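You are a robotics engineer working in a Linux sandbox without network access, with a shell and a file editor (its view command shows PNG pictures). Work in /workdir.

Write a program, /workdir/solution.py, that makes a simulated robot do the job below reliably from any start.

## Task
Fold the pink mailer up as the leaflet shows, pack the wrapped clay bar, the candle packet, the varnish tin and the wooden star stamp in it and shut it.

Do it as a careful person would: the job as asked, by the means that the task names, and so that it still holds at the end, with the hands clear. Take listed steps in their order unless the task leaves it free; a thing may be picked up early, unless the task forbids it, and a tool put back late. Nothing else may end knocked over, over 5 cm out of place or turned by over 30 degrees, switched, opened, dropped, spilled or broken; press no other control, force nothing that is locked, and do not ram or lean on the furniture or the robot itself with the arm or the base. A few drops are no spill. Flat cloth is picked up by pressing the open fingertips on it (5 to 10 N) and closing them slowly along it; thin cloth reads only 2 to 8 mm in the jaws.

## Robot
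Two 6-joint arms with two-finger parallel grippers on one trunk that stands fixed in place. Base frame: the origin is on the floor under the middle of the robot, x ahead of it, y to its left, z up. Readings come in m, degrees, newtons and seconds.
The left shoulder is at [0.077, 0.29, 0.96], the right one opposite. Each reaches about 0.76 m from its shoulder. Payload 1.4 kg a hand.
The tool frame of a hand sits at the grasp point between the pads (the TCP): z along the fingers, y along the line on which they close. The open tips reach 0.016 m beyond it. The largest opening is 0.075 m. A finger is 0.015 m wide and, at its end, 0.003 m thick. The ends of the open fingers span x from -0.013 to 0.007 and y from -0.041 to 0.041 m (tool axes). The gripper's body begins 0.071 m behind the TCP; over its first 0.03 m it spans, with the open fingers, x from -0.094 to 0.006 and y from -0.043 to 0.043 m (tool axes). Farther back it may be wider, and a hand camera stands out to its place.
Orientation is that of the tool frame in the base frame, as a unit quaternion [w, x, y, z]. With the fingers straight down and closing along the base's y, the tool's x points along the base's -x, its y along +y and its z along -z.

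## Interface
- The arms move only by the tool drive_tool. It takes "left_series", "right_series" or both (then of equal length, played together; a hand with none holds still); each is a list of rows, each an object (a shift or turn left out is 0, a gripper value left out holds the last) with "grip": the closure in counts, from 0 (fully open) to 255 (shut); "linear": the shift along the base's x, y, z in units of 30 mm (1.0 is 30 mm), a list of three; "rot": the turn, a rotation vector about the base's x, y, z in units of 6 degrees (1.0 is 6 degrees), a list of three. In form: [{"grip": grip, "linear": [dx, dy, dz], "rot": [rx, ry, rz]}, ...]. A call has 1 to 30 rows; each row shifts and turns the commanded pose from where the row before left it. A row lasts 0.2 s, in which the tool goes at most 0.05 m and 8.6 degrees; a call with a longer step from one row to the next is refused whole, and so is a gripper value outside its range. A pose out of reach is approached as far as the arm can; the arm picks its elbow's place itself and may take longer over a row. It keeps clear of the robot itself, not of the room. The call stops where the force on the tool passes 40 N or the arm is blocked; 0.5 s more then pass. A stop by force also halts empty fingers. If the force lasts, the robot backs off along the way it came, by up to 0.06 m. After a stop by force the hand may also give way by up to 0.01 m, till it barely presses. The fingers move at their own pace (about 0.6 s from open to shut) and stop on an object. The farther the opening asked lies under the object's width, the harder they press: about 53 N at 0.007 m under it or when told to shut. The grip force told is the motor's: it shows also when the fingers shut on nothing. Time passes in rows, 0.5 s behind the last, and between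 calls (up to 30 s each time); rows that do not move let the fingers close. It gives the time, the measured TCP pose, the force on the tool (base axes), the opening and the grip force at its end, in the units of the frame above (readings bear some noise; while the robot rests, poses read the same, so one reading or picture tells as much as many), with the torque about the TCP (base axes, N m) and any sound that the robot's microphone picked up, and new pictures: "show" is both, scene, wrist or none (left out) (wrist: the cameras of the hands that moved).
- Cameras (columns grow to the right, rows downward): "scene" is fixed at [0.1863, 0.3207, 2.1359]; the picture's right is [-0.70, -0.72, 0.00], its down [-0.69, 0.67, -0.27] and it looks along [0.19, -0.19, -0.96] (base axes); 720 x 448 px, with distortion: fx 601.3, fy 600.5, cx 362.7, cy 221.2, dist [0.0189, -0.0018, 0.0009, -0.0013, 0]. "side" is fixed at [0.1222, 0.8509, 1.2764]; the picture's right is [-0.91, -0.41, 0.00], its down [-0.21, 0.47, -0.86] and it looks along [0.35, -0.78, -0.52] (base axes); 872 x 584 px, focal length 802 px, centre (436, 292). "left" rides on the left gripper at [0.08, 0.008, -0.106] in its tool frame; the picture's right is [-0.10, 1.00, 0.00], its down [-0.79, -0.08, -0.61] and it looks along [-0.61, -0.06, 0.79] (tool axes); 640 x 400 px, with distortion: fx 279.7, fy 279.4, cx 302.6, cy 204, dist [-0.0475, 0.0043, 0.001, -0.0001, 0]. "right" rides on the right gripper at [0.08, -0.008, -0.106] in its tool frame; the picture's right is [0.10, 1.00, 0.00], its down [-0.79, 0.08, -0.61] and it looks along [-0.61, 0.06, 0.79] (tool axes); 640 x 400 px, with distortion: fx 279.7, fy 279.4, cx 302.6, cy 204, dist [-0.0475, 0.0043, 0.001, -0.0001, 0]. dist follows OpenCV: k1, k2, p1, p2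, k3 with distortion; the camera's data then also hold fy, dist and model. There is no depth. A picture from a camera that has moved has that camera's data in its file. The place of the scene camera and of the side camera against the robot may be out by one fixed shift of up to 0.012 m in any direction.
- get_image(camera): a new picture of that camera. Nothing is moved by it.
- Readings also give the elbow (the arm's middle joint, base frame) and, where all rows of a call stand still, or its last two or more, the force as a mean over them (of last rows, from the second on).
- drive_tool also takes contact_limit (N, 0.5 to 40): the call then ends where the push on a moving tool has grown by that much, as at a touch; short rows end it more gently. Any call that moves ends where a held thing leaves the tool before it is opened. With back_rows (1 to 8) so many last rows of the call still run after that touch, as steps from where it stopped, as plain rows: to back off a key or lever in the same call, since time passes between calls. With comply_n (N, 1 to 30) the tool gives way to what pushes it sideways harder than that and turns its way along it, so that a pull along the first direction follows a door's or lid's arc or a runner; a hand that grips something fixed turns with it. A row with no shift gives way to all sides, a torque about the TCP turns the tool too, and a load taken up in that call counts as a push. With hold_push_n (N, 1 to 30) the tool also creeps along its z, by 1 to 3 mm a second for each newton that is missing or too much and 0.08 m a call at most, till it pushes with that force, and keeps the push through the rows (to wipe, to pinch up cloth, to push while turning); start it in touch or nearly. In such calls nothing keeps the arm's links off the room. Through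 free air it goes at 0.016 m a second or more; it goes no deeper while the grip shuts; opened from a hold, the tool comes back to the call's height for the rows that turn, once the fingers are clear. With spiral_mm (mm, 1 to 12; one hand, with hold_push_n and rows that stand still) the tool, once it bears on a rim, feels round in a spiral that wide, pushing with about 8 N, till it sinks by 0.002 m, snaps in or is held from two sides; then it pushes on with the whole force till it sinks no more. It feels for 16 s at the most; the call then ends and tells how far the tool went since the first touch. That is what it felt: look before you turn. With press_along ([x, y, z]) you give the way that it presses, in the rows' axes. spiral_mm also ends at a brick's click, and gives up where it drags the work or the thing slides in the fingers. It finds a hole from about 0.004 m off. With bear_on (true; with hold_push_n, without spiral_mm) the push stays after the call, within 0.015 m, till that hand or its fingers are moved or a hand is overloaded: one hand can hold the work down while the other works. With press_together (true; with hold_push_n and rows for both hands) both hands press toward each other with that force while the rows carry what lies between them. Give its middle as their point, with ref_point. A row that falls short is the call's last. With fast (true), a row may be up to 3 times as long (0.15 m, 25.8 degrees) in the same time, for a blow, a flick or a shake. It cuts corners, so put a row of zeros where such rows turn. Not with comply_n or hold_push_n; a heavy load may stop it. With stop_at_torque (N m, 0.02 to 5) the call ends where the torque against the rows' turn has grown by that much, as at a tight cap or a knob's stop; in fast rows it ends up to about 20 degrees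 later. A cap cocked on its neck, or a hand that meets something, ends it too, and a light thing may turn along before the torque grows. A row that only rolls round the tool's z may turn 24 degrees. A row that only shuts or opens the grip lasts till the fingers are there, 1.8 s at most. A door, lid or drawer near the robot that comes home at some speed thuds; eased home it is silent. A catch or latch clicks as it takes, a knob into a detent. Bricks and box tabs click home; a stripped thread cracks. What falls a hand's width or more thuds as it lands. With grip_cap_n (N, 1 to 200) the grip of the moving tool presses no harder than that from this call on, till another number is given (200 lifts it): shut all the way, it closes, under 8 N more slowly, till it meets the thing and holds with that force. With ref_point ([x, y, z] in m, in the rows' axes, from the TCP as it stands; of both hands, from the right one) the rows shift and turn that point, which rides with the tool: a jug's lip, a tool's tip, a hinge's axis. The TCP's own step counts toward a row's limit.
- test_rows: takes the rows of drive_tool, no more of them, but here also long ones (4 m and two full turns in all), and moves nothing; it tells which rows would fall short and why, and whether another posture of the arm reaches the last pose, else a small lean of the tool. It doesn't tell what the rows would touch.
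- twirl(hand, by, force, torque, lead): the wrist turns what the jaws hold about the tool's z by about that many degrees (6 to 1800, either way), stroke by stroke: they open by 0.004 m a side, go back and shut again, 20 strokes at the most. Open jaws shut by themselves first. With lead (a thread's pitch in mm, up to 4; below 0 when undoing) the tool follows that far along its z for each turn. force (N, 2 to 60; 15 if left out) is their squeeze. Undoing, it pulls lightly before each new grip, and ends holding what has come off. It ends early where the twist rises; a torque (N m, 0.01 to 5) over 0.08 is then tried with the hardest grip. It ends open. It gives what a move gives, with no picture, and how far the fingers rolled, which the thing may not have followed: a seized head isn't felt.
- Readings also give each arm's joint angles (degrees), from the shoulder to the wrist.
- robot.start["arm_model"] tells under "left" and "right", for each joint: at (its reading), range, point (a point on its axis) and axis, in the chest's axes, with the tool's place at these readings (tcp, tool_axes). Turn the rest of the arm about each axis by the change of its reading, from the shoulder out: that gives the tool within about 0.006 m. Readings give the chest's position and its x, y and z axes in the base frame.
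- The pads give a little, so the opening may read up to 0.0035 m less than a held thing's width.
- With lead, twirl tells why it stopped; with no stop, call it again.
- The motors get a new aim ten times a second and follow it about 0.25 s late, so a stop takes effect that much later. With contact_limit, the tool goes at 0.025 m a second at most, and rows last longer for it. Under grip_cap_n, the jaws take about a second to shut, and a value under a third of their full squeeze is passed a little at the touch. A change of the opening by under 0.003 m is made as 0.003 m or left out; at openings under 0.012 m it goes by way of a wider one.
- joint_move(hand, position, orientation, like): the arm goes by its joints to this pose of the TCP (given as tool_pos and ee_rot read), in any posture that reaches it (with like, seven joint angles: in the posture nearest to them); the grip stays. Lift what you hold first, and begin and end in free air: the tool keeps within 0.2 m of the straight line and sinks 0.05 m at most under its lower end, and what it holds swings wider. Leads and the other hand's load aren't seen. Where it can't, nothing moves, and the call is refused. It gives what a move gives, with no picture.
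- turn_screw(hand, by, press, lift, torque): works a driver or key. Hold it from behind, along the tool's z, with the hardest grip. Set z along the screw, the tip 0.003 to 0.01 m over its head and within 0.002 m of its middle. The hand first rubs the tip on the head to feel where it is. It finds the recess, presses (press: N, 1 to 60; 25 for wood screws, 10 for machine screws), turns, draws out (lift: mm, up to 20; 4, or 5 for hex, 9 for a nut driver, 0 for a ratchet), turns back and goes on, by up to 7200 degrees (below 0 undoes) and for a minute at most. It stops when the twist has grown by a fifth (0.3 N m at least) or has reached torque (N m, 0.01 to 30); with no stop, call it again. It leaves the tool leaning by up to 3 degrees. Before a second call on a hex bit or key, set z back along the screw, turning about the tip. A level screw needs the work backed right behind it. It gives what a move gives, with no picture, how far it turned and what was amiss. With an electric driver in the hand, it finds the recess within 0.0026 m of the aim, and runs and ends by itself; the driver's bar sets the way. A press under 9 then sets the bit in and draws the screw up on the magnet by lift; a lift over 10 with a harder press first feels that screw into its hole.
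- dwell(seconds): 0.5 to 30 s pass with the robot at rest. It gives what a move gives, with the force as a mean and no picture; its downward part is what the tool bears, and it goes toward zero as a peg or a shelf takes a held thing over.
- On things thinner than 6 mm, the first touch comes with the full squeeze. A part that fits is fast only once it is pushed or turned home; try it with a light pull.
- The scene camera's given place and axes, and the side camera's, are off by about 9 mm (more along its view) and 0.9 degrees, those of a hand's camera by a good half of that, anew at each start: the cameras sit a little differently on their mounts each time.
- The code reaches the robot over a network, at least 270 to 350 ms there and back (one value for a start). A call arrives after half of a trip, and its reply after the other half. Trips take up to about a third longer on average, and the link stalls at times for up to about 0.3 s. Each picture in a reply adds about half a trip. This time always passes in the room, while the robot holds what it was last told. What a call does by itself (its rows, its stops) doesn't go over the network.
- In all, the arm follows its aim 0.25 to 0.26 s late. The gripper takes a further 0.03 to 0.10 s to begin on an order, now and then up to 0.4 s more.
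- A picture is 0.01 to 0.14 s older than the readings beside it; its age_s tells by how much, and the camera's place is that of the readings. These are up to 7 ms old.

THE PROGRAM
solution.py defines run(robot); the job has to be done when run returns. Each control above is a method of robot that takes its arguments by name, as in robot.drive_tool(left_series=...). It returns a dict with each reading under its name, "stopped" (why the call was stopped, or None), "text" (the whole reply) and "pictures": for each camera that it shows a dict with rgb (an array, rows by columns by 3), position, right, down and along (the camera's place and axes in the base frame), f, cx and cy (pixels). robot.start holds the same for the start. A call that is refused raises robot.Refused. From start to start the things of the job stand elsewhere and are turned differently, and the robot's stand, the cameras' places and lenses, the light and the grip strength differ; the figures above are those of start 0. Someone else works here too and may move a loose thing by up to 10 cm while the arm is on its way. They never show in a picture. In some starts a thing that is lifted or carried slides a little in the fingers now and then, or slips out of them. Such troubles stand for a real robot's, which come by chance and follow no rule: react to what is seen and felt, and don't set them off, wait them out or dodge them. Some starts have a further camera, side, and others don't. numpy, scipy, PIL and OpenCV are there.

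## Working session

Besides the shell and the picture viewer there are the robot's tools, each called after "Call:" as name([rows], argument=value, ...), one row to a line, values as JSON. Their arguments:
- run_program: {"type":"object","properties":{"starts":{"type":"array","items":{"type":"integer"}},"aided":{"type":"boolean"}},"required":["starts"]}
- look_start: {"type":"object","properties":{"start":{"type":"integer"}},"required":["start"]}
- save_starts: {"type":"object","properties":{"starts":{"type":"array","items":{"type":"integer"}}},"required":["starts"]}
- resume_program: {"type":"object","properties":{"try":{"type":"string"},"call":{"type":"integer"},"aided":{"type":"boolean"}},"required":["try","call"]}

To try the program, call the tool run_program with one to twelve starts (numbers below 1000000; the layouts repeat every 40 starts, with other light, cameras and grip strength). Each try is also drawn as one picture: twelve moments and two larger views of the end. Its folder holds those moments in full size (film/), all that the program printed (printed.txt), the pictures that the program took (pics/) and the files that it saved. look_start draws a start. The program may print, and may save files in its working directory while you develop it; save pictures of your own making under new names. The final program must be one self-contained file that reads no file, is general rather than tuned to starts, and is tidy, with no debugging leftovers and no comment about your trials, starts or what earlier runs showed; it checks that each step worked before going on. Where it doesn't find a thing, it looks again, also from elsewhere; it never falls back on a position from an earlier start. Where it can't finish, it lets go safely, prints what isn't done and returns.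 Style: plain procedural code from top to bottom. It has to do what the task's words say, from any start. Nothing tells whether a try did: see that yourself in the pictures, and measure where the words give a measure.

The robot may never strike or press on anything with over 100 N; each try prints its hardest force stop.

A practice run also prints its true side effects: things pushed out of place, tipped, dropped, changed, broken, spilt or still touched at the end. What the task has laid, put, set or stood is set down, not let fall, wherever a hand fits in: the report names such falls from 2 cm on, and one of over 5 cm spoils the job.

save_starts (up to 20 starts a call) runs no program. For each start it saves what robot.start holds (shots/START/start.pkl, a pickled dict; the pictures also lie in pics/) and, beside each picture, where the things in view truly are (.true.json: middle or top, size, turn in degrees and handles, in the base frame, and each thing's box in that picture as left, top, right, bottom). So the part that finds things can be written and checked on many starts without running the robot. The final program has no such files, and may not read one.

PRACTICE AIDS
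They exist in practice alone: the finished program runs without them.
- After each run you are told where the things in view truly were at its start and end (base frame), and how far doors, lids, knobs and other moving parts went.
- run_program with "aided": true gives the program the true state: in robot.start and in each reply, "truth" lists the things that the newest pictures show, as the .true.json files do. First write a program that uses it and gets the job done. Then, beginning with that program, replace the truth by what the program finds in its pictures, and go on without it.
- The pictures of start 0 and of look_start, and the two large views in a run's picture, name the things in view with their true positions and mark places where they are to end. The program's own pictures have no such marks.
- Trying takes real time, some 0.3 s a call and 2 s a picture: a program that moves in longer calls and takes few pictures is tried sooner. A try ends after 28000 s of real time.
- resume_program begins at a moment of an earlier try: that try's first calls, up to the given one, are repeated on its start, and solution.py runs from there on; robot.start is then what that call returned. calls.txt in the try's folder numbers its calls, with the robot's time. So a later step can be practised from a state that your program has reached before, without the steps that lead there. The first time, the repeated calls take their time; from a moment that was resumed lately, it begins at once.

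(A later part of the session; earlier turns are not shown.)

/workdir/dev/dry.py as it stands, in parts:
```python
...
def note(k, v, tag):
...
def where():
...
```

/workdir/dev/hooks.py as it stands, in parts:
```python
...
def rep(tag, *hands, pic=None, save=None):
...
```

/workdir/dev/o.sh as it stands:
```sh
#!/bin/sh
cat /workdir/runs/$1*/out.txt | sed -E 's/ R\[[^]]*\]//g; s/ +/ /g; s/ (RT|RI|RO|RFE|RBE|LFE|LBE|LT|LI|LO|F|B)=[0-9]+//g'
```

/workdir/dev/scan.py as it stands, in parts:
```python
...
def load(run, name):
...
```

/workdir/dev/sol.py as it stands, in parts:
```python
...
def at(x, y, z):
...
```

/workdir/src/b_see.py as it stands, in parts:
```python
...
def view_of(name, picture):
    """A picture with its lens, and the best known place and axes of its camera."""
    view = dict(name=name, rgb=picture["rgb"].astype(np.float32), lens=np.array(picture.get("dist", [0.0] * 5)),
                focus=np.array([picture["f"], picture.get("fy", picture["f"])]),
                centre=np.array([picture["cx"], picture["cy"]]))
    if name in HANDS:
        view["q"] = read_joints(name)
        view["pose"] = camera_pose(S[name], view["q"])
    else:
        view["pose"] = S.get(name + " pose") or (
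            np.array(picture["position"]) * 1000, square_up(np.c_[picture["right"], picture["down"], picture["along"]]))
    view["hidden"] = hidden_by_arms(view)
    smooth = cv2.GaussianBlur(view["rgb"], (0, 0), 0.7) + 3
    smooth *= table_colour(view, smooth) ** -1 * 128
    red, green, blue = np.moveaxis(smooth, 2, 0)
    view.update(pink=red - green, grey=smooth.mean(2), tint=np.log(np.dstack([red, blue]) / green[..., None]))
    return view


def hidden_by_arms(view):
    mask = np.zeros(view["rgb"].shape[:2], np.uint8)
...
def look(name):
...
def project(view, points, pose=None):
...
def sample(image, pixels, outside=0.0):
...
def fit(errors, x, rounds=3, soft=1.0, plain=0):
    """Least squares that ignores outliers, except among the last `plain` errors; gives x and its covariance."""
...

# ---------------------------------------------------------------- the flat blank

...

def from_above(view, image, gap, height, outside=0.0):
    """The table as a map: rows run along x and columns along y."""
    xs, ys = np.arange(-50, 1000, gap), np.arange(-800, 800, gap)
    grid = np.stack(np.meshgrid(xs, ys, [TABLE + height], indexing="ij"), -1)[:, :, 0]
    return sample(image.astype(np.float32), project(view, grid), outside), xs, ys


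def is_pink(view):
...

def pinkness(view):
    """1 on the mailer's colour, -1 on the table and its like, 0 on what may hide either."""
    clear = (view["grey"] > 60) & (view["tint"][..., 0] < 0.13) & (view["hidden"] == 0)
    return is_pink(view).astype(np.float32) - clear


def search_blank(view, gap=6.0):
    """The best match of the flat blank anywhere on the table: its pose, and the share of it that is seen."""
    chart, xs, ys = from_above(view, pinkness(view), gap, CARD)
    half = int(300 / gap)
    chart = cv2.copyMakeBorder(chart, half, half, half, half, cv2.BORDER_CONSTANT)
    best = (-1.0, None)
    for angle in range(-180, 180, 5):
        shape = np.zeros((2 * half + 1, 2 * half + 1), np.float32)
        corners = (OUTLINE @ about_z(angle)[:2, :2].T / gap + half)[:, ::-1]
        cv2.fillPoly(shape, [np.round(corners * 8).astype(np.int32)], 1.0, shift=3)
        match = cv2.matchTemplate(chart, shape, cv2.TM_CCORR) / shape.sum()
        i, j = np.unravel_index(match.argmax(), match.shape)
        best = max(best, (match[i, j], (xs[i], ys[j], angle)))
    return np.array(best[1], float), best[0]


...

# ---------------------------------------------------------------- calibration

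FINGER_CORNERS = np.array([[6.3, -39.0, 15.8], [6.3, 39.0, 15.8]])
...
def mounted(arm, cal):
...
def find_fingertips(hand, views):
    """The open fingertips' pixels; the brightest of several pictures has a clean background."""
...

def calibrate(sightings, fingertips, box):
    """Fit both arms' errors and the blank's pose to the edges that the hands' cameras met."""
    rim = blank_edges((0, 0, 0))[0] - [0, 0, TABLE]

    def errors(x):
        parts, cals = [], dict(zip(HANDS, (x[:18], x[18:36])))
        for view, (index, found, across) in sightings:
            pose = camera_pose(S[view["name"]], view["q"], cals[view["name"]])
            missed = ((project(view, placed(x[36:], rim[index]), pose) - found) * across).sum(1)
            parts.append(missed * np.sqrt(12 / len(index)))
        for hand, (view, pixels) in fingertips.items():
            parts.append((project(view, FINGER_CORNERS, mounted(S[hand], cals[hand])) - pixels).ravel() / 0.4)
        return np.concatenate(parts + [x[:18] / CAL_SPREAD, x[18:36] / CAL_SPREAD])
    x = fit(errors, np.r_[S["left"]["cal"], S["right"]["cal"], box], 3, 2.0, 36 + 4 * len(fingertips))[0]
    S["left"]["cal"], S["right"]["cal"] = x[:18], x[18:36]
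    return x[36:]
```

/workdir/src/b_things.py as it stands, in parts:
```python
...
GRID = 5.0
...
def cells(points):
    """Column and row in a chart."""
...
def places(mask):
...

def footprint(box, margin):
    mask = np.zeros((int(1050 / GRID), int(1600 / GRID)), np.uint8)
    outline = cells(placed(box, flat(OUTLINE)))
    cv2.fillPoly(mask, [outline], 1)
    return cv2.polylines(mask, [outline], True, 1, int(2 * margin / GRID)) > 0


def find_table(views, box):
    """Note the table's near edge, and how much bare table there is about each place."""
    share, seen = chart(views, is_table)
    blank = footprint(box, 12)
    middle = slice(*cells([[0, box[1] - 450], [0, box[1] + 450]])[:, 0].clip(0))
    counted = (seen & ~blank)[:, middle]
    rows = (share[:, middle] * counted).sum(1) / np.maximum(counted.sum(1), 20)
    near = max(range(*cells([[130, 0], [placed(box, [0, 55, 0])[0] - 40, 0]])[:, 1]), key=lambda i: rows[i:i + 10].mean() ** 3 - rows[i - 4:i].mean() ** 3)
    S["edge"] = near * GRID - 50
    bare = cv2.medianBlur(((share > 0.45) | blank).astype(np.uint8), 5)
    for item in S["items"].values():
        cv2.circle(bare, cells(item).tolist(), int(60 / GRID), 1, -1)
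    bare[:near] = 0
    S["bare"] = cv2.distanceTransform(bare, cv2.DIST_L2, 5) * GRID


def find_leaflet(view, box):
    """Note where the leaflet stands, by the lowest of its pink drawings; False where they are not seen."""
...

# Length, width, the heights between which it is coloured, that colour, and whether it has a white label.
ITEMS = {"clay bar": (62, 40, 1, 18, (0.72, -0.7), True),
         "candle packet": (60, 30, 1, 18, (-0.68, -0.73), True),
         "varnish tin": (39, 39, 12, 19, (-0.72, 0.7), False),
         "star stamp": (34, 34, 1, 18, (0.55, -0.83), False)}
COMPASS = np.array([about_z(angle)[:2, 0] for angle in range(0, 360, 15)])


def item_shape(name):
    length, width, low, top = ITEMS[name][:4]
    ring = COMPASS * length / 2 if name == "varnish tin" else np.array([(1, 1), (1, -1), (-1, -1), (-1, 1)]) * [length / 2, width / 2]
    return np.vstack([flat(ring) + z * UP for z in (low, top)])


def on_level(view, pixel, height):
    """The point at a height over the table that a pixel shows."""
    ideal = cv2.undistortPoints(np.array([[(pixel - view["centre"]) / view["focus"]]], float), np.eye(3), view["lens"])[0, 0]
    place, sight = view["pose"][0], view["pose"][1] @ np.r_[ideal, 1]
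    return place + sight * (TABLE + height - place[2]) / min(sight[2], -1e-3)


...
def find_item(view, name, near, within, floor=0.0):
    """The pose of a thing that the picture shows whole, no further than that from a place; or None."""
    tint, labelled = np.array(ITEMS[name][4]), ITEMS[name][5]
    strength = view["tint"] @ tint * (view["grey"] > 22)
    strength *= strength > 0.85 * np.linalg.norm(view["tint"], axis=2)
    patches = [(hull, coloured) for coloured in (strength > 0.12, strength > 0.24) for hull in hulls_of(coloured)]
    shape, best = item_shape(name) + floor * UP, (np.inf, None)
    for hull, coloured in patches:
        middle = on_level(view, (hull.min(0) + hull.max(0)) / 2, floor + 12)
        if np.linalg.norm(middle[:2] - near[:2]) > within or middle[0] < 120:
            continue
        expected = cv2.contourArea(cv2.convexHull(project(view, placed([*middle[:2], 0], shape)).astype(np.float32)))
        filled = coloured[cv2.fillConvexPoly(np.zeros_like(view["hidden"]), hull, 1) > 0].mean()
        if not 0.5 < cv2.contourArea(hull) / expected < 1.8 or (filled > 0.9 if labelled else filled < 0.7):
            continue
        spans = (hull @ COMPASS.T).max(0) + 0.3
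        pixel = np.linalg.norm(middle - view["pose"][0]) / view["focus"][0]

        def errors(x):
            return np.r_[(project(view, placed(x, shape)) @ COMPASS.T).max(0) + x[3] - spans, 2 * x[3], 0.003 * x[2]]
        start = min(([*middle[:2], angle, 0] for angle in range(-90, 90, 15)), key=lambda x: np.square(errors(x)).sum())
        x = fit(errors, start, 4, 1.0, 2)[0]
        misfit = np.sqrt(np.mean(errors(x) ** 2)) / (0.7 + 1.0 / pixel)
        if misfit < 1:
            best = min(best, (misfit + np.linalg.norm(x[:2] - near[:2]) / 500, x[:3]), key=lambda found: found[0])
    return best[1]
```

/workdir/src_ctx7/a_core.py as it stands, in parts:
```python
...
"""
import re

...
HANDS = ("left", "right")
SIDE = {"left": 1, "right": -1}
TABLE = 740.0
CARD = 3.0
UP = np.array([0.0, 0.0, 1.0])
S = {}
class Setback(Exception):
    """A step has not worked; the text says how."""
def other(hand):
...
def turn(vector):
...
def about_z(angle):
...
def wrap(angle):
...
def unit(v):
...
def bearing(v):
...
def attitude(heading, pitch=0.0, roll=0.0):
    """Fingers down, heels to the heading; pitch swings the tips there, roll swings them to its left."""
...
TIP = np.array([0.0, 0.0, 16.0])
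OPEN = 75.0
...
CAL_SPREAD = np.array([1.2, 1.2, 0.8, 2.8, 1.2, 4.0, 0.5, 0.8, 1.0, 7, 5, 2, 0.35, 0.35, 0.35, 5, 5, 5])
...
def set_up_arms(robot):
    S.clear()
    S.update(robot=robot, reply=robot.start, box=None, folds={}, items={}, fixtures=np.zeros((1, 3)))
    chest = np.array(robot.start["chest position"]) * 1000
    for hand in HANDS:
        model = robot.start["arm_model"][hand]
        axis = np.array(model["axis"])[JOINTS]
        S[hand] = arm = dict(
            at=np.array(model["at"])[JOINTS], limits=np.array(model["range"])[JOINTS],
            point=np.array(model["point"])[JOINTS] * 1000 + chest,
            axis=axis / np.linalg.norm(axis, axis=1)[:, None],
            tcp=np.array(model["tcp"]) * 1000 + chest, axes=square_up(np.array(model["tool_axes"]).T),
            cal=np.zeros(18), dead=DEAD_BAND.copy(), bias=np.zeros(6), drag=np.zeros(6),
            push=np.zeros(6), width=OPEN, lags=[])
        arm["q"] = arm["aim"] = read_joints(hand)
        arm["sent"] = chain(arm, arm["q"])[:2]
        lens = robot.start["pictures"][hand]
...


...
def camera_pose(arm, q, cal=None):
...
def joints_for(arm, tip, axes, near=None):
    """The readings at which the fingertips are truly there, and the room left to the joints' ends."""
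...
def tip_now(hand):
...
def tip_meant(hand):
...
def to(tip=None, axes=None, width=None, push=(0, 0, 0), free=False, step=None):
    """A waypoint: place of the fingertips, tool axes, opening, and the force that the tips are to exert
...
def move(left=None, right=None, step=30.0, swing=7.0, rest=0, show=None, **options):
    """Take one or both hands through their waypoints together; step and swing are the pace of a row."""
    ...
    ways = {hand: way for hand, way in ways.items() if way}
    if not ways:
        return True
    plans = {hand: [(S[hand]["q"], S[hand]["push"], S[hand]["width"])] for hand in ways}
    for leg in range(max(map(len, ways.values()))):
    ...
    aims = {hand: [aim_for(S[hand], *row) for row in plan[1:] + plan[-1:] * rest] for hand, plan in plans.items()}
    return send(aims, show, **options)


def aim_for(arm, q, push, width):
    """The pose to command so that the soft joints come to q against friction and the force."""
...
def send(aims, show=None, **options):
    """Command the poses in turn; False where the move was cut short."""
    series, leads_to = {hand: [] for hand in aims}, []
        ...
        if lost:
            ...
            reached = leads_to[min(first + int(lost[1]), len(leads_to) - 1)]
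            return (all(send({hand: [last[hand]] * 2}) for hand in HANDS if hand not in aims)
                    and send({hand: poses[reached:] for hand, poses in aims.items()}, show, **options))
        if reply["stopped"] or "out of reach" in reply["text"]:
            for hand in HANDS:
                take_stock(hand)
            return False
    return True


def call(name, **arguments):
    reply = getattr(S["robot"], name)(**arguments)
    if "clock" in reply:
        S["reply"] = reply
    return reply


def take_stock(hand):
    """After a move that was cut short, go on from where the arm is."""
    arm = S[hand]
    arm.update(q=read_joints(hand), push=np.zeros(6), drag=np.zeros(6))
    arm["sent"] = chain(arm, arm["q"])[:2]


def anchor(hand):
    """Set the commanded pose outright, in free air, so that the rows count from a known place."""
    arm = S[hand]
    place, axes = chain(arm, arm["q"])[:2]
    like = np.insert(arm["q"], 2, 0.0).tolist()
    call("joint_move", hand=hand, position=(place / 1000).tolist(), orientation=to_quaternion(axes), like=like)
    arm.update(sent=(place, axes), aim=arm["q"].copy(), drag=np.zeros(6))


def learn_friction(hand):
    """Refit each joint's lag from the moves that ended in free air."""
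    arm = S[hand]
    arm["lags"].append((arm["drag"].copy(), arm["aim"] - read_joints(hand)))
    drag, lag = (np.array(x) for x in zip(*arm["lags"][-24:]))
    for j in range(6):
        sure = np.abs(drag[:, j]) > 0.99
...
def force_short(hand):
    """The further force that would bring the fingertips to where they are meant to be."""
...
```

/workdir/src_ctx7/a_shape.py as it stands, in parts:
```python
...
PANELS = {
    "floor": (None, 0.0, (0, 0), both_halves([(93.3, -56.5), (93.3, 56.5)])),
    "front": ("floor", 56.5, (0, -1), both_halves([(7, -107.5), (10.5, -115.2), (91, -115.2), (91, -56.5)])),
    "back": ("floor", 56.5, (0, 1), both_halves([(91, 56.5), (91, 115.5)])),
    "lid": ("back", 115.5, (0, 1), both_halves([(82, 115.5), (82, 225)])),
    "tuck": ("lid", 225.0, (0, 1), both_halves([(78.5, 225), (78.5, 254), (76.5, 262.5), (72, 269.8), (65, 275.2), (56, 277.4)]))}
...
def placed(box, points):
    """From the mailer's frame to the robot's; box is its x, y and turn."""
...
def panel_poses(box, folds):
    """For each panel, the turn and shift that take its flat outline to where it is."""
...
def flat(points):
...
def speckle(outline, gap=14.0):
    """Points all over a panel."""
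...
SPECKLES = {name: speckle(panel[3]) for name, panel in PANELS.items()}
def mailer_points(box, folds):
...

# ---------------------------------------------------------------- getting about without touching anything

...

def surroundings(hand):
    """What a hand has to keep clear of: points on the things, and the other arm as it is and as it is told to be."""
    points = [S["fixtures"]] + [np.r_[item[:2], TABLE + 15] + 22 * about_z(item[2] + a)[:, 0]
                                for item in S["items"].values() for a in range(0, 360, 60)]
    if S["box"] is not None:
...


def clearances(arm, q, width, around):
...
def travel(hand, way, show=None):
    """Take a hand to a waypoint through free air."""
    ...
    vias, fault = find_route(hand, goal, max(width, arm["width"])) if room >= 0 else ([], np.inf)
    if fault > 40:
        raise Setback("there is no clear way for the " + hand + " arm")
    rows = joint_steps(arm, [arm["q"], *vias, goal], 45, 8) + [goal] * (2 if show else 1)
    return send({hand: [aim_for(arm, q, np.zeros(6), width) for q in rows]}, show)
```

```bash
cd /workdir
python3 - <<'E'
s=open('src/b_see.py').read()
a=s.index('# ---------------------------------------------------------------- the flat blank'); b=s.index('def from_above(')
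s=s[:a]+'''# ---------------------------------------------------------------- the mailer in a picture

def along_edges(corners, gap=4.0):
    """Points along the longer sides of a polygon, and the side's direction at each."""
    points, ways = [], []
    for a, b in zip(corners, np.roll(corners, -1, 0)):
        length = np.linalg.norm(b - a)
        if length >= 7:
            count, way = max(1, int((length - 3) / gap)), (b - a) / length
            points += [a + way * (1.5 + (i + 0.5) * (length - 3) / count) for i in range(count)]
            ways += [way] * count
    return flat(points), flat(ways)


RIMS = {name: along_edges(panel[3]) for name, panel in PANELS.items()}


def rims(poses, eye):
    """Points along the edges of all panels, on the faces that are turned to the eye, and the edges' directions."""
    points, ways = [], []
    for name, (rim, way) in RIMS.items():
        axes, shift = poses[name]
        face = np.clip(8 * axes[:, 2] @ unit(eye - shift - axes @ rim[0]), -1, 1) * CARD / 2
        points.append((rim + face * UP) @ axes.T + shift)
        ways.append(way @ axes.T)
    return np.vstack(points), np.vstack(ways)


def draw(poses, shape, to_pixels):
    """The mailer's silhouette."""
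    mask = np.zeros(shape, np.uint8)
    for name, panel in PANELS.items():
        corners = to_pixels(flat(panel[3]) @ poses[name][0].T + poses[name][1]).clip(-4000, 4000)
        cv2.fillPoly(mask, [np.round(corners * 8).astype(np.int32)], 1, shift=3)
    return mask


def silhouette(view, poses, pose=None):
    return draw(poses, view["grey"].shape, lambda points: project(view, points, pose))


def meet_edges(view, poses, pose, reach):
    """For the points of the rims that lie on the silhouette: the nearest step from pink to not pink across it."""
    points, ways = rims(poses, pose[0])
    pixels = project(view, points, pose)
    way = project(view, points + ways, pose) - pixels
    across = np.c_[way[:, 1], -way[:, 0]] / (np.linalg.norm(way, axis=1)[:, None] + 1e-9)
    ahead = (points - pose[0]) @ pose[1]
    slack = 1.5 + 1.5 * view["focus"][0] / np.maximum(ahead[:, 2], 50)
    cover = sample(silhouette(view, poses, pose), pixels + np.array([-1, 1])[:, None, None] * slack[:, None] * across).astype(int)
    index = np.nonzero((cover[0] != cover[1]) & (np.hypot(ahead[:, 0], ahead[:, 1]) < 1.6 * ahead[:, 2]))[0]
    if len(index) == 0:
        return index, pixels[index], across[index]
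    pixels, across = pixels[index], (across * (cover[0] - cover[1])[:, None])[index]
    offsets = np.arange(-reach - 4, reach + 4.01, 0.5)
    line = pixels[:, None] + offsets[None, :, None] * across[:, None]
    pink, grey = sample(view["pink"], line), sample(view["grey"], line)
    drop = pink[:, 6:-10] - pink[:, 10:-6]
    clean = (pink[:, 2:-14] > 18) & (pink[:, 14:-2] < 0.45 * pink[:, 2:-14]) & (grey[:, 16:] > 0.42 * grey[:, :-16])
    offsets = offsets[8:-8]
    score = np.where(clean, drop, 0) * (1 - 0.3 * np.abs(offsets) / reach)
    best, rows = np.clip(score.argmax(1), 1, len(offsets) - 2), np.arange(len(index))
    a, b, c = drop[rows, best - 1], drop[rows, best], drop[rows, best + 1]
    found = pixels + (offsets[best] + 0.5 * np.clip(0.5 * (a - c) / np.minimum(a - 2 * b + c, -1e-3), -1, 1))[:, None] * across
    good = (score[rows, best] > 7) & ((found > 4) & (found < np.array(view["pink"].shape[::-1]) - 5)).all(1)
    good &= sample(view["hidden"], found[None])[0] == 0
    return index[good], found[good], across[good]


def misses(view, points, met, pose=None):
    index, found, across = met
    return ((project(view, points[index], pose) - found) * across).sum(1)


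def fit_camera(view, box, reaches, spread):
    """Turn and shift a camera till the flat blank fits its picture; gives the pose and the edges met, or None."""
    poses, (place, axes), x = panel_poses(box, {}), view["pose"], np.zeros(6)
    points = rims(poses, place)[0]
    for reach in reaches:
        met = meet_edges(view, poses, (place + x[3:], turn(x[:3]) @ axes), reach)
        if len(met[0]) < 30:
            return None

        def errors(x):
            return np.r_[misses(view, points, met, (place + x[3:], turn(x[:3]) @ axes)), x / spread * reach / 2]
        x = fit(errors, x, 1, max(0.4, reach / 6), 6)[0]
    close = np.abs(errors(x)[:-6]) < 1
    if close.sum() < max(60, 0.7 * len(close)):
        return None
    return (place + x[3:], turn(x[:3]) @ axes), tuple(part[close] for part in met)


def pixel_size(view, box):
    return np.linalg.norm(placed(box, [0, 0, 30]) - view["pose"][0]) / view["focus"][0]


def fit_mailer(views, box, folds, reaches=(20, 13, 8, 5, 3.5)):
    """Move the mailer and its bent creases till its outline fits the pictures; gives both, or None."""
    guess = np.r_[box, list(folds.values())]
    x, spread = guess, np.r_[40, 40, 20, np.full(len(folds), 8.0)]
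    sizes = [pixel_size(view, box) for view in views]
    for reach in reaches:
        poses = panel_poses(x[:3], dict(zip(folds, x[3:])))
        met = [meet_edges(view, poses, view["pose"], max(2, round(reach / size))) for view, size in zip(views, sizes)]
        if sum(len(edges[0]) for edges in met) < 40:
            return None

        def errors(x):
            poses = panel_poses(x[:3], dict(zip(folds, x[3:])))
            return np.concatenate([misses(view, rims(poses, view["pose"][0])[0], edges) * size / (0.8 + 0.25 * size)
                                   for view, edges, size in zip(views, met, sizes)] + [4 * (x - guess) / spread])
        x = fit(errors, x, 1, max(0.8, reach / 6), len(x))[0]
    return (x[:3], dict(zip(folds, x[3:]))) if (np.abs(errors(x)[:-len(x)]) < 2).mean() > 0.6 else None


'''+s[b:]
a=s.index('def search_blank('); b=s.index('# ---------------------------------------------------------------- calibration')
s=s[:a]+'''def search_mailer(view, folds, near, turns, gap=6.0):
    """The pose in which the mailer best covers what is pink, among those turned so far from a given one."""
    chart, xs, ys = from_above(view, pinkness(view), gap, 0)
    half, eye, best = int(330 / gap), view["pose"][0], (-np.inf, None)
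    chart = cv2.copyMakeBorder(chart, half, half, half, half, cv2.BORDER_CONSTANT)

    def shadow(points):
        cast = eye + (points - eye) * (eye[2] - TABLE) / np.maximum(eye[2] - points[:, 2:], 20)
        return (cast[:, :2] - near[:2])[:, ::-1] / gap + half
    for angle in near[2] + np.array(turns):
        shape = draw(panel_poses([*near[:2], angle], folds), (2 * half + 1,) * 2, shadow).astype(np.float32)
        match = cv2.matchTemplate(chart, shape - 0.3 * cv2.dilate(shape, np.ones((7, 7))), cv2.TM_CCORR)
        i, j = np.unravel_index(match.argmax(), match.shape)
        best = max(best, (match[i, j], (xs[i], ys[j], wrap(angle))))
    return np.array(best[1], float)


def disagreement(views, box, folds):
    """The area, in square millimetres, over which the pictures contradict this state of the mailer."""
    poses, area = panel_poses(box, folds), 0.0
    for view in views:
        if "evidence" not in view:
            near = sample(view["hidden"] * 0, np.zeros((1, 1, 2)))
            view["evidence"] = pinkness(view)
        area -= view["evidence"][silhouette(view, poses) > 0].sum() * pixel_size(view, box) ** 2
    return area / len(views)


def try_creases(views, box, folds, names):
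    """Try each of these creases at all its angles, and keep what fits clearly better than the one expected."""
    for name in names:
        expected = folds.get(name, 0.0)
        angle = min([expected, *range(-66 if name == "lid" else -6, 130, 6)],
                    key=lambda a: disagreement(views, box, {**folds, name: a}) + 3 * abs(a - expected))
        folds = {**folds, name: angle}
    return folds


'''+s[b:]
s=s.replace('''    """The area, in square millimetres, over which the pictures contradict this state of the mailer."""
    poses, area = panel_poses(box, folds), 0.0
    for view in views:
        if "evidence" not in view:
            near = sample(view["hidden"] * 0, np.zeros((1, 1, 2)))
            view["evidence"] = pinkness(view)
        area -= view["evidence"][silhouette(view, poses) > 0].sum() * pixel_size(view, box) ** 2
    return area / len(views)
''','''    """The area of table that the mailer would cover in this state, less the pink that it would."""
    poses = panel_poses(box, folds)
    return -np.mean([cv2.mean(view["pinkness"], silhouette(view, poses))[0] for view in views])
''')
s=s.replace('''    return -np.mean([cv2.mean(view["pinkness"], silhouette(view, poses))[0] for view in views])
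''','''    return -np.mean([view["pinkness"][silhouette(view, poses) > 0].sum() * pixel_size(view, box) ** 2 for view in views])
''')
s=s.replace('from_above(view, pinkness(view), gap, 0)','from_above(view, view["pinkness"], gap, 0)')
a=s.index('def pinkness(view):'); b=s.index('def search_mailer(')
s=s[:a]+s[b:]
s=s.replace('''[..., None]))
    return view
''','''[..., None]))
    clear = (view["grey"] > 60) & (view["tint"][..., 0] < 0.13) & (view["hidden"] == 0)
    view["pinkness"] = is_pink(view).astype(np.float32) - clear     # 0 on what may hide the mailer
    return view
''')
s=s.replace('''S.get(name + " pose") or (''','''S["cameras"].get(name) or (''')
a=s.index('def calibrate(')
s=s[:a]+'''def calibrate(sightings, box):
    """Fit both arms' errors and the flat blank's pose to the edges that the hands' cameras met.

    Sightings from before the blank was last moved count with the pose that it had then."""
    rim = rims(panel_poses((0, 0, 0), {}), [0, 0, 1e5])[0] - TABLE * UP

    def errors(x):
        parts, cals = [], dict(zip(HANDS, (x[:18], x[18:36])))
        for view, met, then in S["sightings"] + sightings:
            pose = camera_pose(S[view["name"]], view["q"], cals[view["name"]])
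            parts.append(misses(view, placed(x[36:] if then is None else then, rim), met, pose) * np.sqrt(12 / len(met[0])))
        for hand, (view, pixels) in S["fingertips"].items():
            parts.append((project(view, FINGER_CORNERS, mounted(S[hand], cals[hand])) - pixels).ravel() / 0.4)
        return np.concatenate(parts + [x[:18] / CAL_SPREAD, x[18:36] / CAL_SPREAD])
    x = fit(errors, np.r_[S["left"]["cal"], S["right"]["cal"], box], 2, 2.0, 36 + 4 * len(S["fingertips"]))[0]
    S["left"]["cal"], S["right"]["cal"] = x[:18], x[18:36]
    return x[36:]
'''
open('src/b_see.py','w').write(s)

s=open('src/b_things.py').read()
a=s.index('def footprint('); b=s.index('def find_table(')
s=s[:a]+'''def footprint(box, margin, folds=None):
    mask = draw(panel_poses(box, folds or {}), (int(1050 / GRID), int(1600 / GRID)), cells)
    return cv2.distanceTransform(1 - mask, cv2.DIST_L2, 5) * GRID <= margin


'''+s[b:]
open('src/b_things.py','w').write(s)

s=open('src/a_core.py').read()
s=s.replace('''folds={}, items={}, fixtures=np.zeros((1, 3)))''','''folds={}, items={}, fixtures=np.zeros((1, 3)),
             cameras={}, sightings=[], fingertips={}, heard=[], done=[])''')
s=s.replace('''    """Command the poses in turn; False where the move was cut short."""''','''    """Command the poses in turn."""''')
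s=s.replace('''            return (all(send({hand: [last[hand]] * 2}) for hand in HANDS if hand not in aims)
                    and send({hand: poses[reached:] for hand, poses in aims.items()}, show, **options))
''','''            for hand in set(HANDS) - set(aims):
                send({hand: [last[hand]] * 2})
            return send({hand: poses[reached:] for hand, poses in aims.items()}, show, **options)
''')
s=s.replace('''                take_stock(hand)
            return False
    return True
''','''                take_stock(hand)
            raise Setback("a move was cut short: " + str(reply["stopped"] or "out of reach"))
''')
s=s.replace('''    if not ways:
        return True
''','''    if not ways:
        return
''')
s=s.replace("    return send(aims, show, **options)\n\n\ndef aim_for","    send(aims, show, **options)\n\n\ndef aim_for")
s=s.replace('''    reply = getattr(S["robot"], name)(**arguments)
    if "clock" in reply:
        S["reply"] = reply
    return reply
''','''    try:
        reply = getattr(S["robot"], name)(**arguments)
    except S["robot"].Refused as refusal:
        for hand in HANDS:
            take_stock(hand)
        raise Setback("a call was refused: " + str(refusal))
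    if "clock" in reply:
        S["reply"] = reply
    S["heard"] += re.findall("click", reply["text"])
    return reply


def drive(hand, way, **pace):
    move(**{hand: way}, **pace)


def opening(hand):
    return S["reply"][hand + "_width"] * 1000


def astray(hand):
    return tip_now(hand)[0] - tip_meant(hand)[0]


def insist(holds, fault):
    if not holds:
        raise Setback(fault)
''')
open('src/a_core.py','w').write(s)

s=open('src/a_shape.py').read()
s=s.replace('''def surroundings(hand):''','''def surroundings(hand, apart_from=None):''')
s=s.replace('''for item in S["items"].values() for a in range(0, 360, 60)]''','''for name, item in S["items"].items() if name != apart_from for a in range(0, 360, 60)]''')
s=s.replace('''    if fault > 40:
        raise Setback("there is no clear way for the " + hand + " arm")
''','''    insist(fault <= 40, "there is no clear way for the " + hand + " arm")
''')
s=s.replace("    return send({hand: [aim_for","    send({hand: [aim_for")
s+='''

def is_free(hand, way, around, margin=8.0):
    """Whether the arm reaches a waypoint with room to spare, and without touching anything there."""
    q, room = joints_for(S[hand], way["tip"], way["axes"])
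    return room > 5 and (clearances(S[hand], q, way["width"], around) > [margin, 15, -4, 6]).all()


def back_off():
    """Let go of the card, and take both hands out of it."""
    for hand in HANDS:
        for back, up in ((45, 75), (0, 100), (80, 20)):
            try:
                if clearances(S[hand], S[hand]["q"], S[hand]["width"], surroundings(hand))[[0, 2]].min() < 40:
                    tip, axes = tip_meant(hand)
                    drive(hand, to(), rest=1)
                    drive(hand, to(width=np.clip(opening(hand) + 12, 30, OPEN)), rest=2, grip_cap_n=200)
                    drive(hand, to(tip - back * axes[:, 2] + up * UP), step=15)
                anchor(hand)
                break
            except Setback as trouble:
                print("Backing off:", trouble)
'''
open('src/a_shape.py','w').write(s)
E
cat > src/c_survey.py <<'E'


# ---------------------------------------------------------------- looking about

# For the left hand: heading off the arm's own, pitch, roll, and the camera's distance from what it looks at.
SURVEY = [(95, -22, -12, 300), (55, 8, 10, 240), (15, 28, -20, 210), (-10, 15, 22, 200),
          (-30, 40, 0, 200), (-65, 20, 20, 210), (-100, -15, 12, 260)]
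OVERVIEWS = [(-15, 5, 0, 330), (-40, 0, 0, 360), (15, -5, 0, 360)]


def stand_aside(*hands):
    for hand in hands:
        travel(hand, to(np.array([260.0, 470.0 * SIDE[hand], 980.0]), attitude(-10 * SIDE[hand], 15)))


def viewpoint(hand, target, heading, pitch, roll, distance):
    """A waypoint from which the hand's camera sees the target, or None."""
    arm, around = S[hand], surroundings(hand)
    axes = attitude(bearing(target - arm["point"][0]) + heading * SIDE[hand], pitch, roll * SIDE[hand])
    tip = target - distance * axes @ arm["mount"][1][:, 2] - axes @ (arm["mount"][0] - TIP)
    tip[2] = max(tip[2], TABLE + 55)
    tip[0] += max(0, 260 - (tip + axes @ (arm["mount"][0] - TIP))[0])
    for inward in (0, 40, 80):
        way = to(tip + inward * unit(np.r_[arm["point"][0][:2] - tip[:2], 0]), axes, OPEN, free=True)
        if is_free(hand, way, around, 20):
            return way
    return None


def glance(hand, way):
    """Move a hand and take its camera's picture there."""
    drive(hand, way, rest=2, show="wrist")
    learn_friction(hand)
    return view_of(hand, S["reply"]["pictures"][hand]) if hand in S["reply"]["pictures"] else look(hand)


def overviews(hand, target):
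    """Pictures of a place from a hand's camera, one after the other, each from elsewhere."""
    for stance in OVERVIEWS:
        way = viewpoint(hand, target, *stance)
        if way is not None:
            yield glance(hand, way)


def fixed_views():
    return [look(name) for name in S["cameras"]]


def blank_in(view):
    """The flat blank's pose by one picture alone, or None."""
    seen = fit_mailer([view], search_mailer(view, {}, np.array([400.0, 0.0, 0.0]), range(-180, 180, 5)), {}, (30, 20, 12, 8, 5))
    return seen and seen[0]


def find_blank():
    """A first rough idea of where the blank lies and the leaflet stands."""
    views = (look(name) for name in ("scene", "side") if name in S["robot"].start["pictures"])
    for view in chained(views, *(overviews(hand, np.array([450.0, 0.0, TABLE])) for hand in HANDS)):
        S["box"] = blank_in(view)
        if S["box"] is not None:
            return find_leaflet(view, S["box"])
    raise Setback("the mailer is not in sight")


def survey():
    """Look at the flat blank from many sides, to learn its pose and the errors of the arms and cameras."""
    sightings, views, box = [], [], S["box"]
    before = blank_in(look("scene"))
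    for hand in HANDS:
        own = []
        for stance in SURVEY:
            way = viewpoint(hand, placed(box, [0, 40, 0]), *stance)
            if way is None:
                continue
            own.append(glance(hand, way))
            known = sum(view["name"] == hand for view, _, _ in S["sightings"] + sightings)
            spread = np.array([2, 2, 2, 6, 6, 6]) if known > 1 else np.array([5, 5, 5, 20, 20, 20])
            seen = fit_camera(own[-1], box, (30, 20, 12, 6, 3, 3), spread)
            if seen is None and not known:
                guess = search_mailer(own[-1], {}, box, range(-15, 20, 5))
                seen = fit_camera(own[-1], guess, (30, 20, 12, 6, 3, 3), spread)
                box = guess if seen else box
            if seen:
                sightings.append((own[-1], seen[1], None))
                box = calibrate(sightings, box)
        pixels = find_fingertips(hand, own) if own else None
        if pixels is not None:
            S["fingertips"][hand] = (own[0], pixels)
        stand_aside(hand)
        insist(sum(view["name"] == hand for view, _, _ in S["sightings"] + sightings) > 2, "the " + hand + " camera does not find the blank")
        views += own
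    S["box"] = box = calibrate(sightings, box)
    after = blank_in(look("scene"))
    insist(before is None or after is None or np.linalg.norm(after[:2] - before[:2]) < 4, "the blank has been moved")
    S["sightings"] += [(view, met, box) for view, met, _ in sightings]
    for view in views:
        view["pose"] = camera_pose(S[view["name"]], view["q"])
    for name in set(S["robot"].start["pictures"]) - set(HANDS):
        view = look(name)
        rough = blank_in(view)
        if rough is not None:
            view["pose"] = (view["pose"][0] + np.r_[box[:2] - rough[:2], 0], view["pose"][1])
        seen = fit_camera(view, box, (20, 12, 6, 3, 3), np.array([1.0, 1.0, 1.0, 15, 15, 15]))
        if seen:
            S["cameras"][name] = seen[0]
    note('survey', sightings)
    return fixed_views() + views


def inspect(hand, *doubtful):
    """Find the mailer's pose and folds anew, with a free hand's camera and the fixed ones.

    The doubtful creases may stand at any angle; the others are near where they were."""
    for view in overviews(hand, placed(S["box"], [0, 30, 40])):
        views = fixed_views() + [view]
        box = search_mailer(views[0], S["folds"], S["box"], range(-30, 35, 5))
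        if disagreement(views, S["box"], S["folds"]) < disagreement(views, box, S["folds"]) + 1000:
            box = S["box"]
        seen = fit_mailer(views, box, S["folds"], (20, 12))
        folds = try_creases(views, (seen or [box])[0], S["folds"], doubtful)
        seen = fit_mailer(views, (seen or [box])[0], folds)
        seen = note('inspect', views, doubtful, seen)
        if seen:
            S["box"], S["folds"] = seen
            return views
    raise Setback("the mailer is not as it was left")
E
sed -i 's/^import re$/import re\nfrom itertools import chain as chained, product/' src/a_core.py
```

```text
(no output)
```

```bash
cd /workdir; dev/o.sh 073 | cut -c1-170; python3 dev/mosaic.py tmp/m.png 4 0.9 230,120,650,460 runs/073_start13/k42[59]_side.png runs/073_start13/k43[13579]_side.png runs/073_start13/k445_side.png
```

```text
{'front': 88.9, 'back': 90.9, 'lid': -4.3, 'tuck': 69.1, 'left front ear': 90.0, 'left back ear': 89.5, 'left wall': 89.5, 'left top': 88.4, 'left inner': 90.9, 'left win
[420] close (2, 70) [0. 0. 0.] |r [ -5.7 44.4 187.3] e[-0.9 -0.9 -0.6] F[-1 1 -1] w42 | M[425. 10. -69.] z1 t0 TK=86 LID=-5 RW=100 LW=104
[422] close (20, 80) [0. 0. 0.] |r [ -6.2 11.4 162.6] e[-1.4 -0.2 -2.5] F[-1 1 -1] w45 | M[425. 10. -69.] z1 t0 TK=93 LID=14 RW=100 LW=104
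[424] close (34, 90) [-0.3 -0.3 0.4] |r [ -5.8 -1.7 137.9] e[-0.9 5.6 -2. ] F[-1 1 -3] w46 | M[425. 10. -69.] z1 t0 TK=105 LID=26 RW=100 LW=103
[426] close (42, 102) [-0.7 -0.4 0.2] |r [ -4.2 -8.1 127.8] e[0.7 7.6 3.5] F[-1 3 -5] w41 | M[425. 10. -69.] z1 t0 TK=112 LID=34 RW=100 LW=103
[428] close (48, 112) [-1. -0.3 -0.2] |r [ -3.5 -10.6 119.7] e[1.4 8.2 6.4] F[-2 5 -7] w36 | M[430. 11. -69.] z1 t0 TK=116 LID=41 RW=100 LW=103
[430] close (55, 114) [-1.3 -0.2 -0.4] |r [ -3.3 -16.9 106.8] e[1.5 5.8 4.2] F[-1 4 -5] w38 | M[430. 11. -69.] z1 t0 TK=116 LID=51 RW=100 LW=103
[432] close (62, 114) [-1.5 -0. -0.7] |r [ -3.6 -19.6 96.1] e[1.3 5.4 4.6] F[-2 4 -6] w42 | M[430. 11. -69.] z1 t0 TK=115 LID=57 RW=100 LW=103
[434] close (68, 112) [-1.9 -0.3 -0.4] |r [ -3.8 -19. 82.2] e[1. 6.3 0.3] F[-2 4 -7] w47 | M[430. 11. -69.] z1 t0 TK=116 LID=66 RW=100 LW=103
[436] close (74, 108) [-2.3 -0.4 -0.3] |r [ -3.8 -17.5 74.3] e[1. 6.8 2.1] F[-2 4 -6] w55 | M[430. 11. -69.] z1 t0 TK=114 LID=69 RW=100 LW=103
== checkpoint entered call 436 clock 802
[438] press 76 |r [ -1.8 -45.6 75.3] e[ 3.1 8.4 -0.7] F[ 0 -1 -3] w60 | M[413. 2. -72.] z1 t0 TK=103 LID=69 RW=100 LW=103
[440] press 84 |r [ -1.5 -49.9 63.6] e[ 3.3 6.4 -0.7] F[-2 1 -8] w60 | M[412. 1. -72.] z1 t0 TK=98 LID=80 RW=100 LW=103
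[442] press 90 |r [ -1.6 -49.5 61.7] e[3.2 7.5 6.2] F[ -3 3 -12] w60 | M[412. 1. -72.] z1 t0 TK=97 LID=80 RW=100 LW=104
[444] press 93 |r [ -1.8 -49.3 59.9] e[3. 7.6 8.9] F[ -3 3 -15] w60 | M[412. 1. -72.] z1 t0 TK=97 LID=82 RW=100 LW=104
[447] free |r [ -1.3 -50. 111.2] e[3.5 7.1 0.2] F[ 1 -3 4] w60 | M[403. -5. -74.] z1 t0 LID=81 TK=97 RW=100 LW=105
[449] end | M[403. -5. -74.] z1 t0 LID=81 TK=97 RW=100 LW=105
```

View /workdir/tmp/m.png

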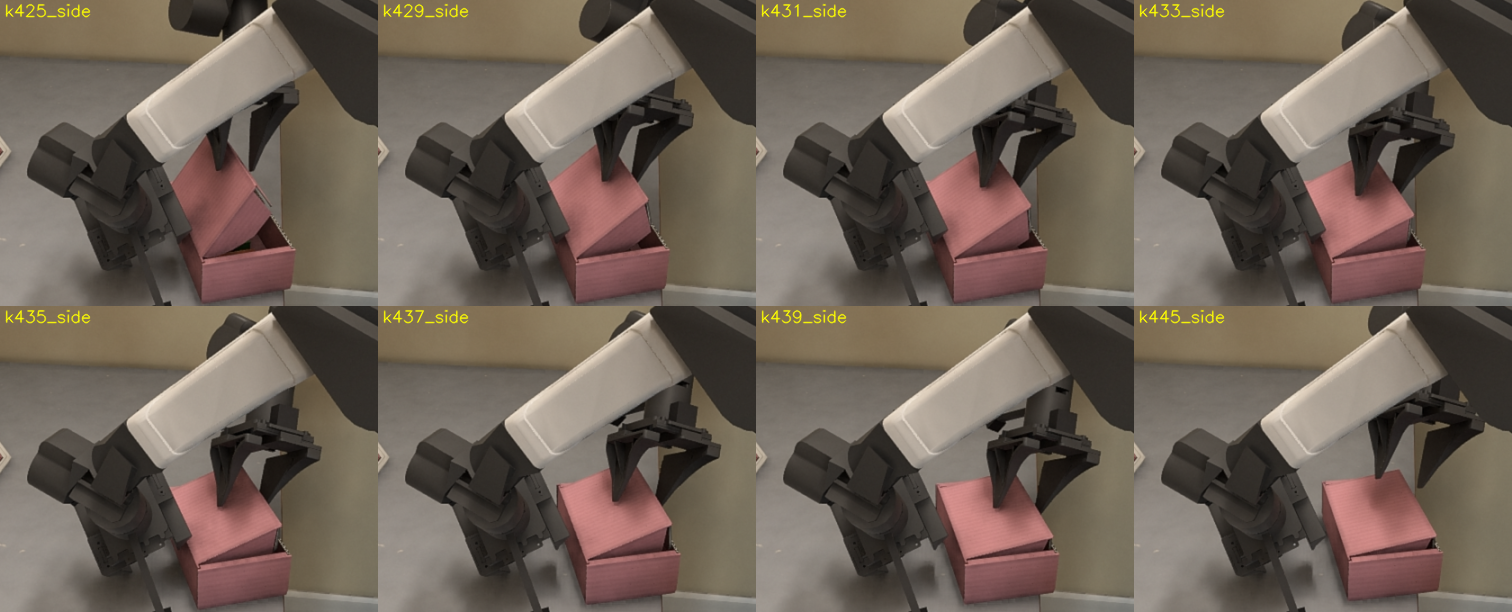

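```bash
cd /workdir; python3 - <<'E'
s=open('src/b_things.py').read()
a=s.index('# Length, width, the heights'); b=s.index('COMPASS =')
items=s[a:b]; s=s[:a]+s[b:]
open('src/b_things.py','w').write(s)
s=open('src/a_shape.py').read()
s=s.replace('''# ---------------------------------------------------------------- getting about''','''# ---------------------------------------------------------------- the things that go in it

'''+items+'''

def item_outline(name):
    half = np.array(ITEMS[name][:2]) / 2
    if name == "varnish tin":
        return half * [about_z(angle)[:2, 0] for angle in range(0, 360, 20)]
    return half * [(1, 1), (1, -1), (-1, -1), (-1, 1)]


SPECKLES.update({name: speckle(item_outline(name)) + 16 * UP for name in ITEMS})


# ---------------------------------------------------------------- getting about''')
a=s.index('    points = [S["fixtures"]] +'); b=s.index('    if S["box"] is not None')
s=s[:a]+'''    points = [S["fixtures"]] + [placed(item, SPECKLES[name]) for name, item in S["items"].items() if name != apart_from]
'''+s[b:]
s=s.replace('''    """Let go of the card, and take both hands out of it."""
''','''    """Let go of the card, and take both hands out of it."""
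    S["holder"] = None
''')
open('src/a_shape.py','w').write(s)
s=open('src/b_things.py').read()
a=s.index('def item_shape('); b=s.index('def on_level(')
s=s[:a]+s[b:]
s=s.replace('''    shape, best = item_shape(name) + floor * UP, (np.inf, None)''','''    shape, best = np.vstack([flat(item_outline(name)) + (floor + z) * UP for z in ITEMS[name][2:4]]), (np.inf, None)''')
open('src/b_things.py','w').write(s)
s=open('src/a_core.py').read()
s=s.replace("heard=[], done=[])","heard=[], holder=None)")
open('src/a_core.py','w').write(s)
E
cat > src/c_things.py <<'E'


# ---------------------------------------------------------------- carrying the things

CARRY = 34.0        # just high enough to pass over the others
# Where each thing lies in the mailer, clear of the lid's wings, and the hand's pitch that fits between the walls there.
PACKED = {"clay bar": (-27, 24, 23), "candle packet": (-27, -25, 17), "varnish tin": (39, 24, 23), "star stamp": (39, -25, 17)}


def in_mailer(points):
    return (np.asarray(points)[..., :2] - S["box"][:2]) @ about_z(S["box"][2])[:2, :2]


def floor_under(item):
    return CARD * (np.abs(in_mailer(item)) < [90, 56]).all()


def is_packed(name):
    return (np.abs(in_mailer(placed(S["items"][name], flat(item_outline(name))))) < [68, 57]).all()


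def look_for(name, views=None):
    """Find a thing in the pictures at hand, or else with the hands' cameras, wherever it has got to."""
    near = S["items"].get(name, S["box"])
    targets = [placed(near, [0, 0, 0])] + [np.array([x, y, TABLE]) for x in (S["edge"] + 120, 600) for y in (330, -330)]
    searches = [overviews("left" if target[1] > 0 else "right", target) for target in targets]
    for view in chained(views or fixed_views(), *searches):
        item = find_item(view, name, near, 560)
        if item is not None:
            S["items"][name] = item
            return
    raise Setback("the " + name + " is not in sight")


def span_of(name, item, heading):
    return ITEMS[name][0] if abs(np.sin(np.radians(heading - item[2]))) > 0.7 else ITEMS[name][1]


def around_item(name, item, heading, pitch, lift=0.0, back=0.0):
    """A waypoint with the open jaws on either side of a thing, or so far above and back from there."""
    axes, slant = attitude(heading, pitch), np.sin(np.radians(pitch))
    tip = placed([*item[:2], heading], [5 * slant, 0, floor_under(item) + 6 + 4 * abs(slant) + lift])
    return to(tip - back * axes[:, 2], axes, min(span_of(name, item, heading) + (14 if floor_under(item) else 28), OPEN), free=back > 0)


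def grips(name, item, for_packing):
    """The ways to take a thing, best first, each as hand, heading and pitch."""
    oblong, options = ITEMS[name][0] > ITEMS[name][1], []
    turns = range(0, 360, 15) if name == "varnish tin" else (90, 270) if for_packing and oblong else range(0, 360, 90)
    skews, pitches = ([0], [PACKED[name][2]]) if for_packing else ([0, -20, 20], [20, 5, 35, -12, 47, -28])
    for hand, quarter, skew, pitch in product(HANDS, turns, skews, pitches):
        heading, way = item[2] + quarter + skew, item[:2] - S[hand]["point"][0][:2]
        off = abs(wrap(heading - bearing(way)))
        if off < 112 and np.linalg.norm(way) < 760:
            options.append((off / 60 + abs(pitch - 20) / 25 + abs(skew) / 10 + (span_of(name, item, heading) > 50)
                            + abs(item[1] - 300 * SIDE[hand]) / 100, hand, heading, pitch))
    around = {hand: surroundings(hand, name) for hand in HANDS}
    for _, hand, heading, pitch in sorted(options):
        if all(is_free(hand, around_item(name, item, heading, pitch, *off), around[hand], -4 if floor_under(item) else 3)
               for off in ((0, 0), (CARRY, 0), (35, 45))):
            yield hand, heading, pitch


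def pick_up(name, plan):
    """Look closely at a thing and grip it as the plan says; gives the hand and what the plan gave."""
    for _ in range(4):
        hand, heading, pitch, goal = plan(name)
        expected = S["items"][name]
        item = find_item(glance(hand, around_item(name, expected, heading, pitch, 35, 45)), name, expected, 130, floor_under(expected))
        item = note('item', name, hand, item)
        if item is None:
            stand_aside(hand)
            look_for(name)
            continue
        S["items"][name] = item
        alike = {"varnish tin": 1e-6, "star stamp": 90}.get(name, 180)
        twist = (item[2] - expected[2] + alike / 2) % alike - alike / 2
        if np.linalg.norm(item[:2] - expected[:2]) < 20 and abs(twist) < 15:
            break
    else:
        raise Setback("the " + name + " is not where it was seen")
    way, span = around_item(name, item, heading + twist, pitch), span_of(name, item, heading + twist)
    drive(hand, to(way["tip"] + 22 * UP, way["axes"], way["width"]), step=12, rest=1)
    drive(hand, to(way["tip"] - 0.7 * astray(hand) * [1, 1, 0]), step=6, rest=2)
    rep('down', hand)
    insist(astray(hand)[2] < 7, "a finger has landed on the " + name)
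    drive(hand, to(width=span + 8), rest=1)
    drive(hand, to(width=0), rest=7, grip_cap_n=15)
    rep('grip', hand)
    insist(-6 < opening(hand) - span < 14, "the jaws have missed the " + name)
    from_item = (tip_now(hand)[0] - placed(item, [0, 0, floor_under(item)])) @ about_z(heading + twist)
    S["load"] = (name, from_item * [1, 0, 1], pitch, wrap(item[2] - heading - twist), opening(hand))
    return hand, goal


def bearing_load(goal, lift, **manner):
    """A waypoint with the gripped thing so far above a place, given with the hand's heading."""
    _, from_item, pitch, _, _ = S["load"]
    return to(placed(goal, from_item + lift * UP), attitude(goal[2], pitch), **manner)


def carry(hand, way):
    name, _, _, _, width = S["load"]
    drive(hand, [to(tip_meant(hand)[0] + CARRY * UP, step=12)] + way, step=22, rest=1)
    rep('carried', hand)
    insist(opening(hand) > width - 12, "the " + name + " has slipped out of the jaws")


def set_down(hand, goal):
    name, _, _, twist, width = S["load"]
    aim = goal - np.r_[0.7 * astray(hand)[:2], 0]
    drive(hand, [bearing_load(aim, floor_under(goal) + 6, step=6), bearing_load(aim, floor_under(goal) - 1, push=-2 * UP, step=3)], rest=2)
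    rep('set', hand)
    drive(hand, to(width=min(width + 11, OPEN)), rest=3, grip_cap_n=200)
    drive(hand, to(tip_meant(hand)[0] + 85 * UP), step=12)
    S["items"][name] = goal + [0, 0, twist]


def plan_parking(name):
    """A grip on a thing, and a bare place out of the way to which it can be carried and taken again from."""
    item = S["items"][name]
    spots = places((S["bare"] > 62) & (S["out of the way"] > 48))
    spots = spots[(spots % 20 == [10, 0]).all(1)]
    for neighbour in set(S["items"]) - {name}:
        spots = spots[np.linalg.norm(spots - S["items"][neighbour][:2], axis=1) > 100]
    for hand, heading, pitch in grips(name, item, False):
        shoulder, around = S[hand]["point"][0][:2], surroundings(hand, name)
        best = np.array([np.clip(340 + 3 * pitch, S["edge"] + 60, 480), 380 * SIDE[hand]])
        for spot in sorted(spots, key=lambda p: np.linalg.norm(p - best) + 0.3 * np.linalg.norm(p - item[:2]))[:120:3]:
            for swing in wrap(bearing(spot - shoulder) - heading) + np.array([45, -45, 0]):
                change = np.r_[spot - item[:2], swing]
                stages = [around_item(name, item + k * change, heading + k * swing, pitch, lift)
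                          for k, lift in ((1, 0), (1, 85), (0.75, CARRY), (0.5, CARRY), (0.25, CARRY))]
                if all(is_free(hand, way, around, 3) for way in stages) and next(grips(name, item + change, True), [None])[0] == hand:
                    return hand, heading, pitch, np.r_[spot, heading + swing]
    raise Setback("there is no way to move the " + name)


def park(name):
    hand, goal = pick_up(name, plan_parking)
    carry(hand, [bearing_load(goal, CARRY), bearing_load(goal, 16, step=8)])
    set_down(hand, goal)
    item = find_item(look(hand), name, goal, 60)
    insist(item is not None, "the " + name + " is not where it was put")
    S["items"][name] = note('item', name, hand, item)


def plan_packing(name):
    grip = next(grips(name, S["items"][name], True), None)
    insist(grip, "the " + name + " cannot be gripped as it lies")
    return *grip, np.r_[placed(S["box"], [*PACKED[name][:2], 0])[:2], S["box"][2] + 90]


def put_in(name):
    """Carry a thing low to the side of the box, over its wall and to its place; see that the box is still there."""
    hand, goal = pick_up(name, plan_packing)
    gate = [np.r_[placed(S["box"], [-SIDE[hand] * x, -10, 0])[:2], goal[2]] for x in (215, 145)]
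    way = [] if floor_under(S["items"][name]) else [bearing_load(gate[0], CARRY + 4), bearing_load(gate[1], 80), bearing_load(goal, 80)]
    carry(hand, way + [bearing_load(goal, 30, step=10)])
    set_down(hand, goal)
E
cat > src/d_fold.py <<'E'


# ---------------------------------------------------------------- handling the card

CORNER = np.array([6.0, 0.0, 0.0])      # the corner of the shut fingertips that leads when they are pitched


def work_with(hand):
    """The steps are written for the left hand; for the right one the mailer's frame is mirrored."""
    S["mirror"] = SIDE[hand]
    return hand, other(hand)


def at(x, y, z):
    return placed(S["box"], [S["mirror"] * x, y, z])


def along(x, y, z):
    return about_z(S["box"][2]) @ np.array([S["mirror"] * x, y, z], float)


def facing(heading, pitch=0.0, roll=0.0):
    return attitude(S["box"][2] + 90 + S["mirror"] * (heading - 90), pitch, S["mirror"] * roll)


def leaning(outward, lean, pitch, away=(1, 0, 0)):
    """Jaws across a crease, the heels pointing away along it, the hand leaning outward from it."""
    lengthwise = np.cross(outward, UP)
    return turn(-lean * lengthwise) @ attitude(bearing(np.sign(lengthwise @ away) * lengthwise), pitch)


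def touch(point, axes, push=(0, 0, 0), part=CORNER, width=0.0, **manner):
    """A waypoint that brings a given part of the fingertips to a point."""
    return to(np.asarray(point, float) - axes @ part, axes, width, push, **manner)


def fold(name):
    return S["folds"].get(name, 0.0)


def crease_torque(angle, length):
    """N mm that it takes to bend a fresh crease of this length so far."""
    return length / 186 * min(8 * angle, 70 + 2.2 * angle)


def ray(outward, angle):
    """The direction of a flap that has been raised by an angle, and the way that its end then moves."""
    c, s = np.cos(np.radians(angle)), np.sin(np.radians(angle))
    return c * outward + s * UP, c * UP - s * outward
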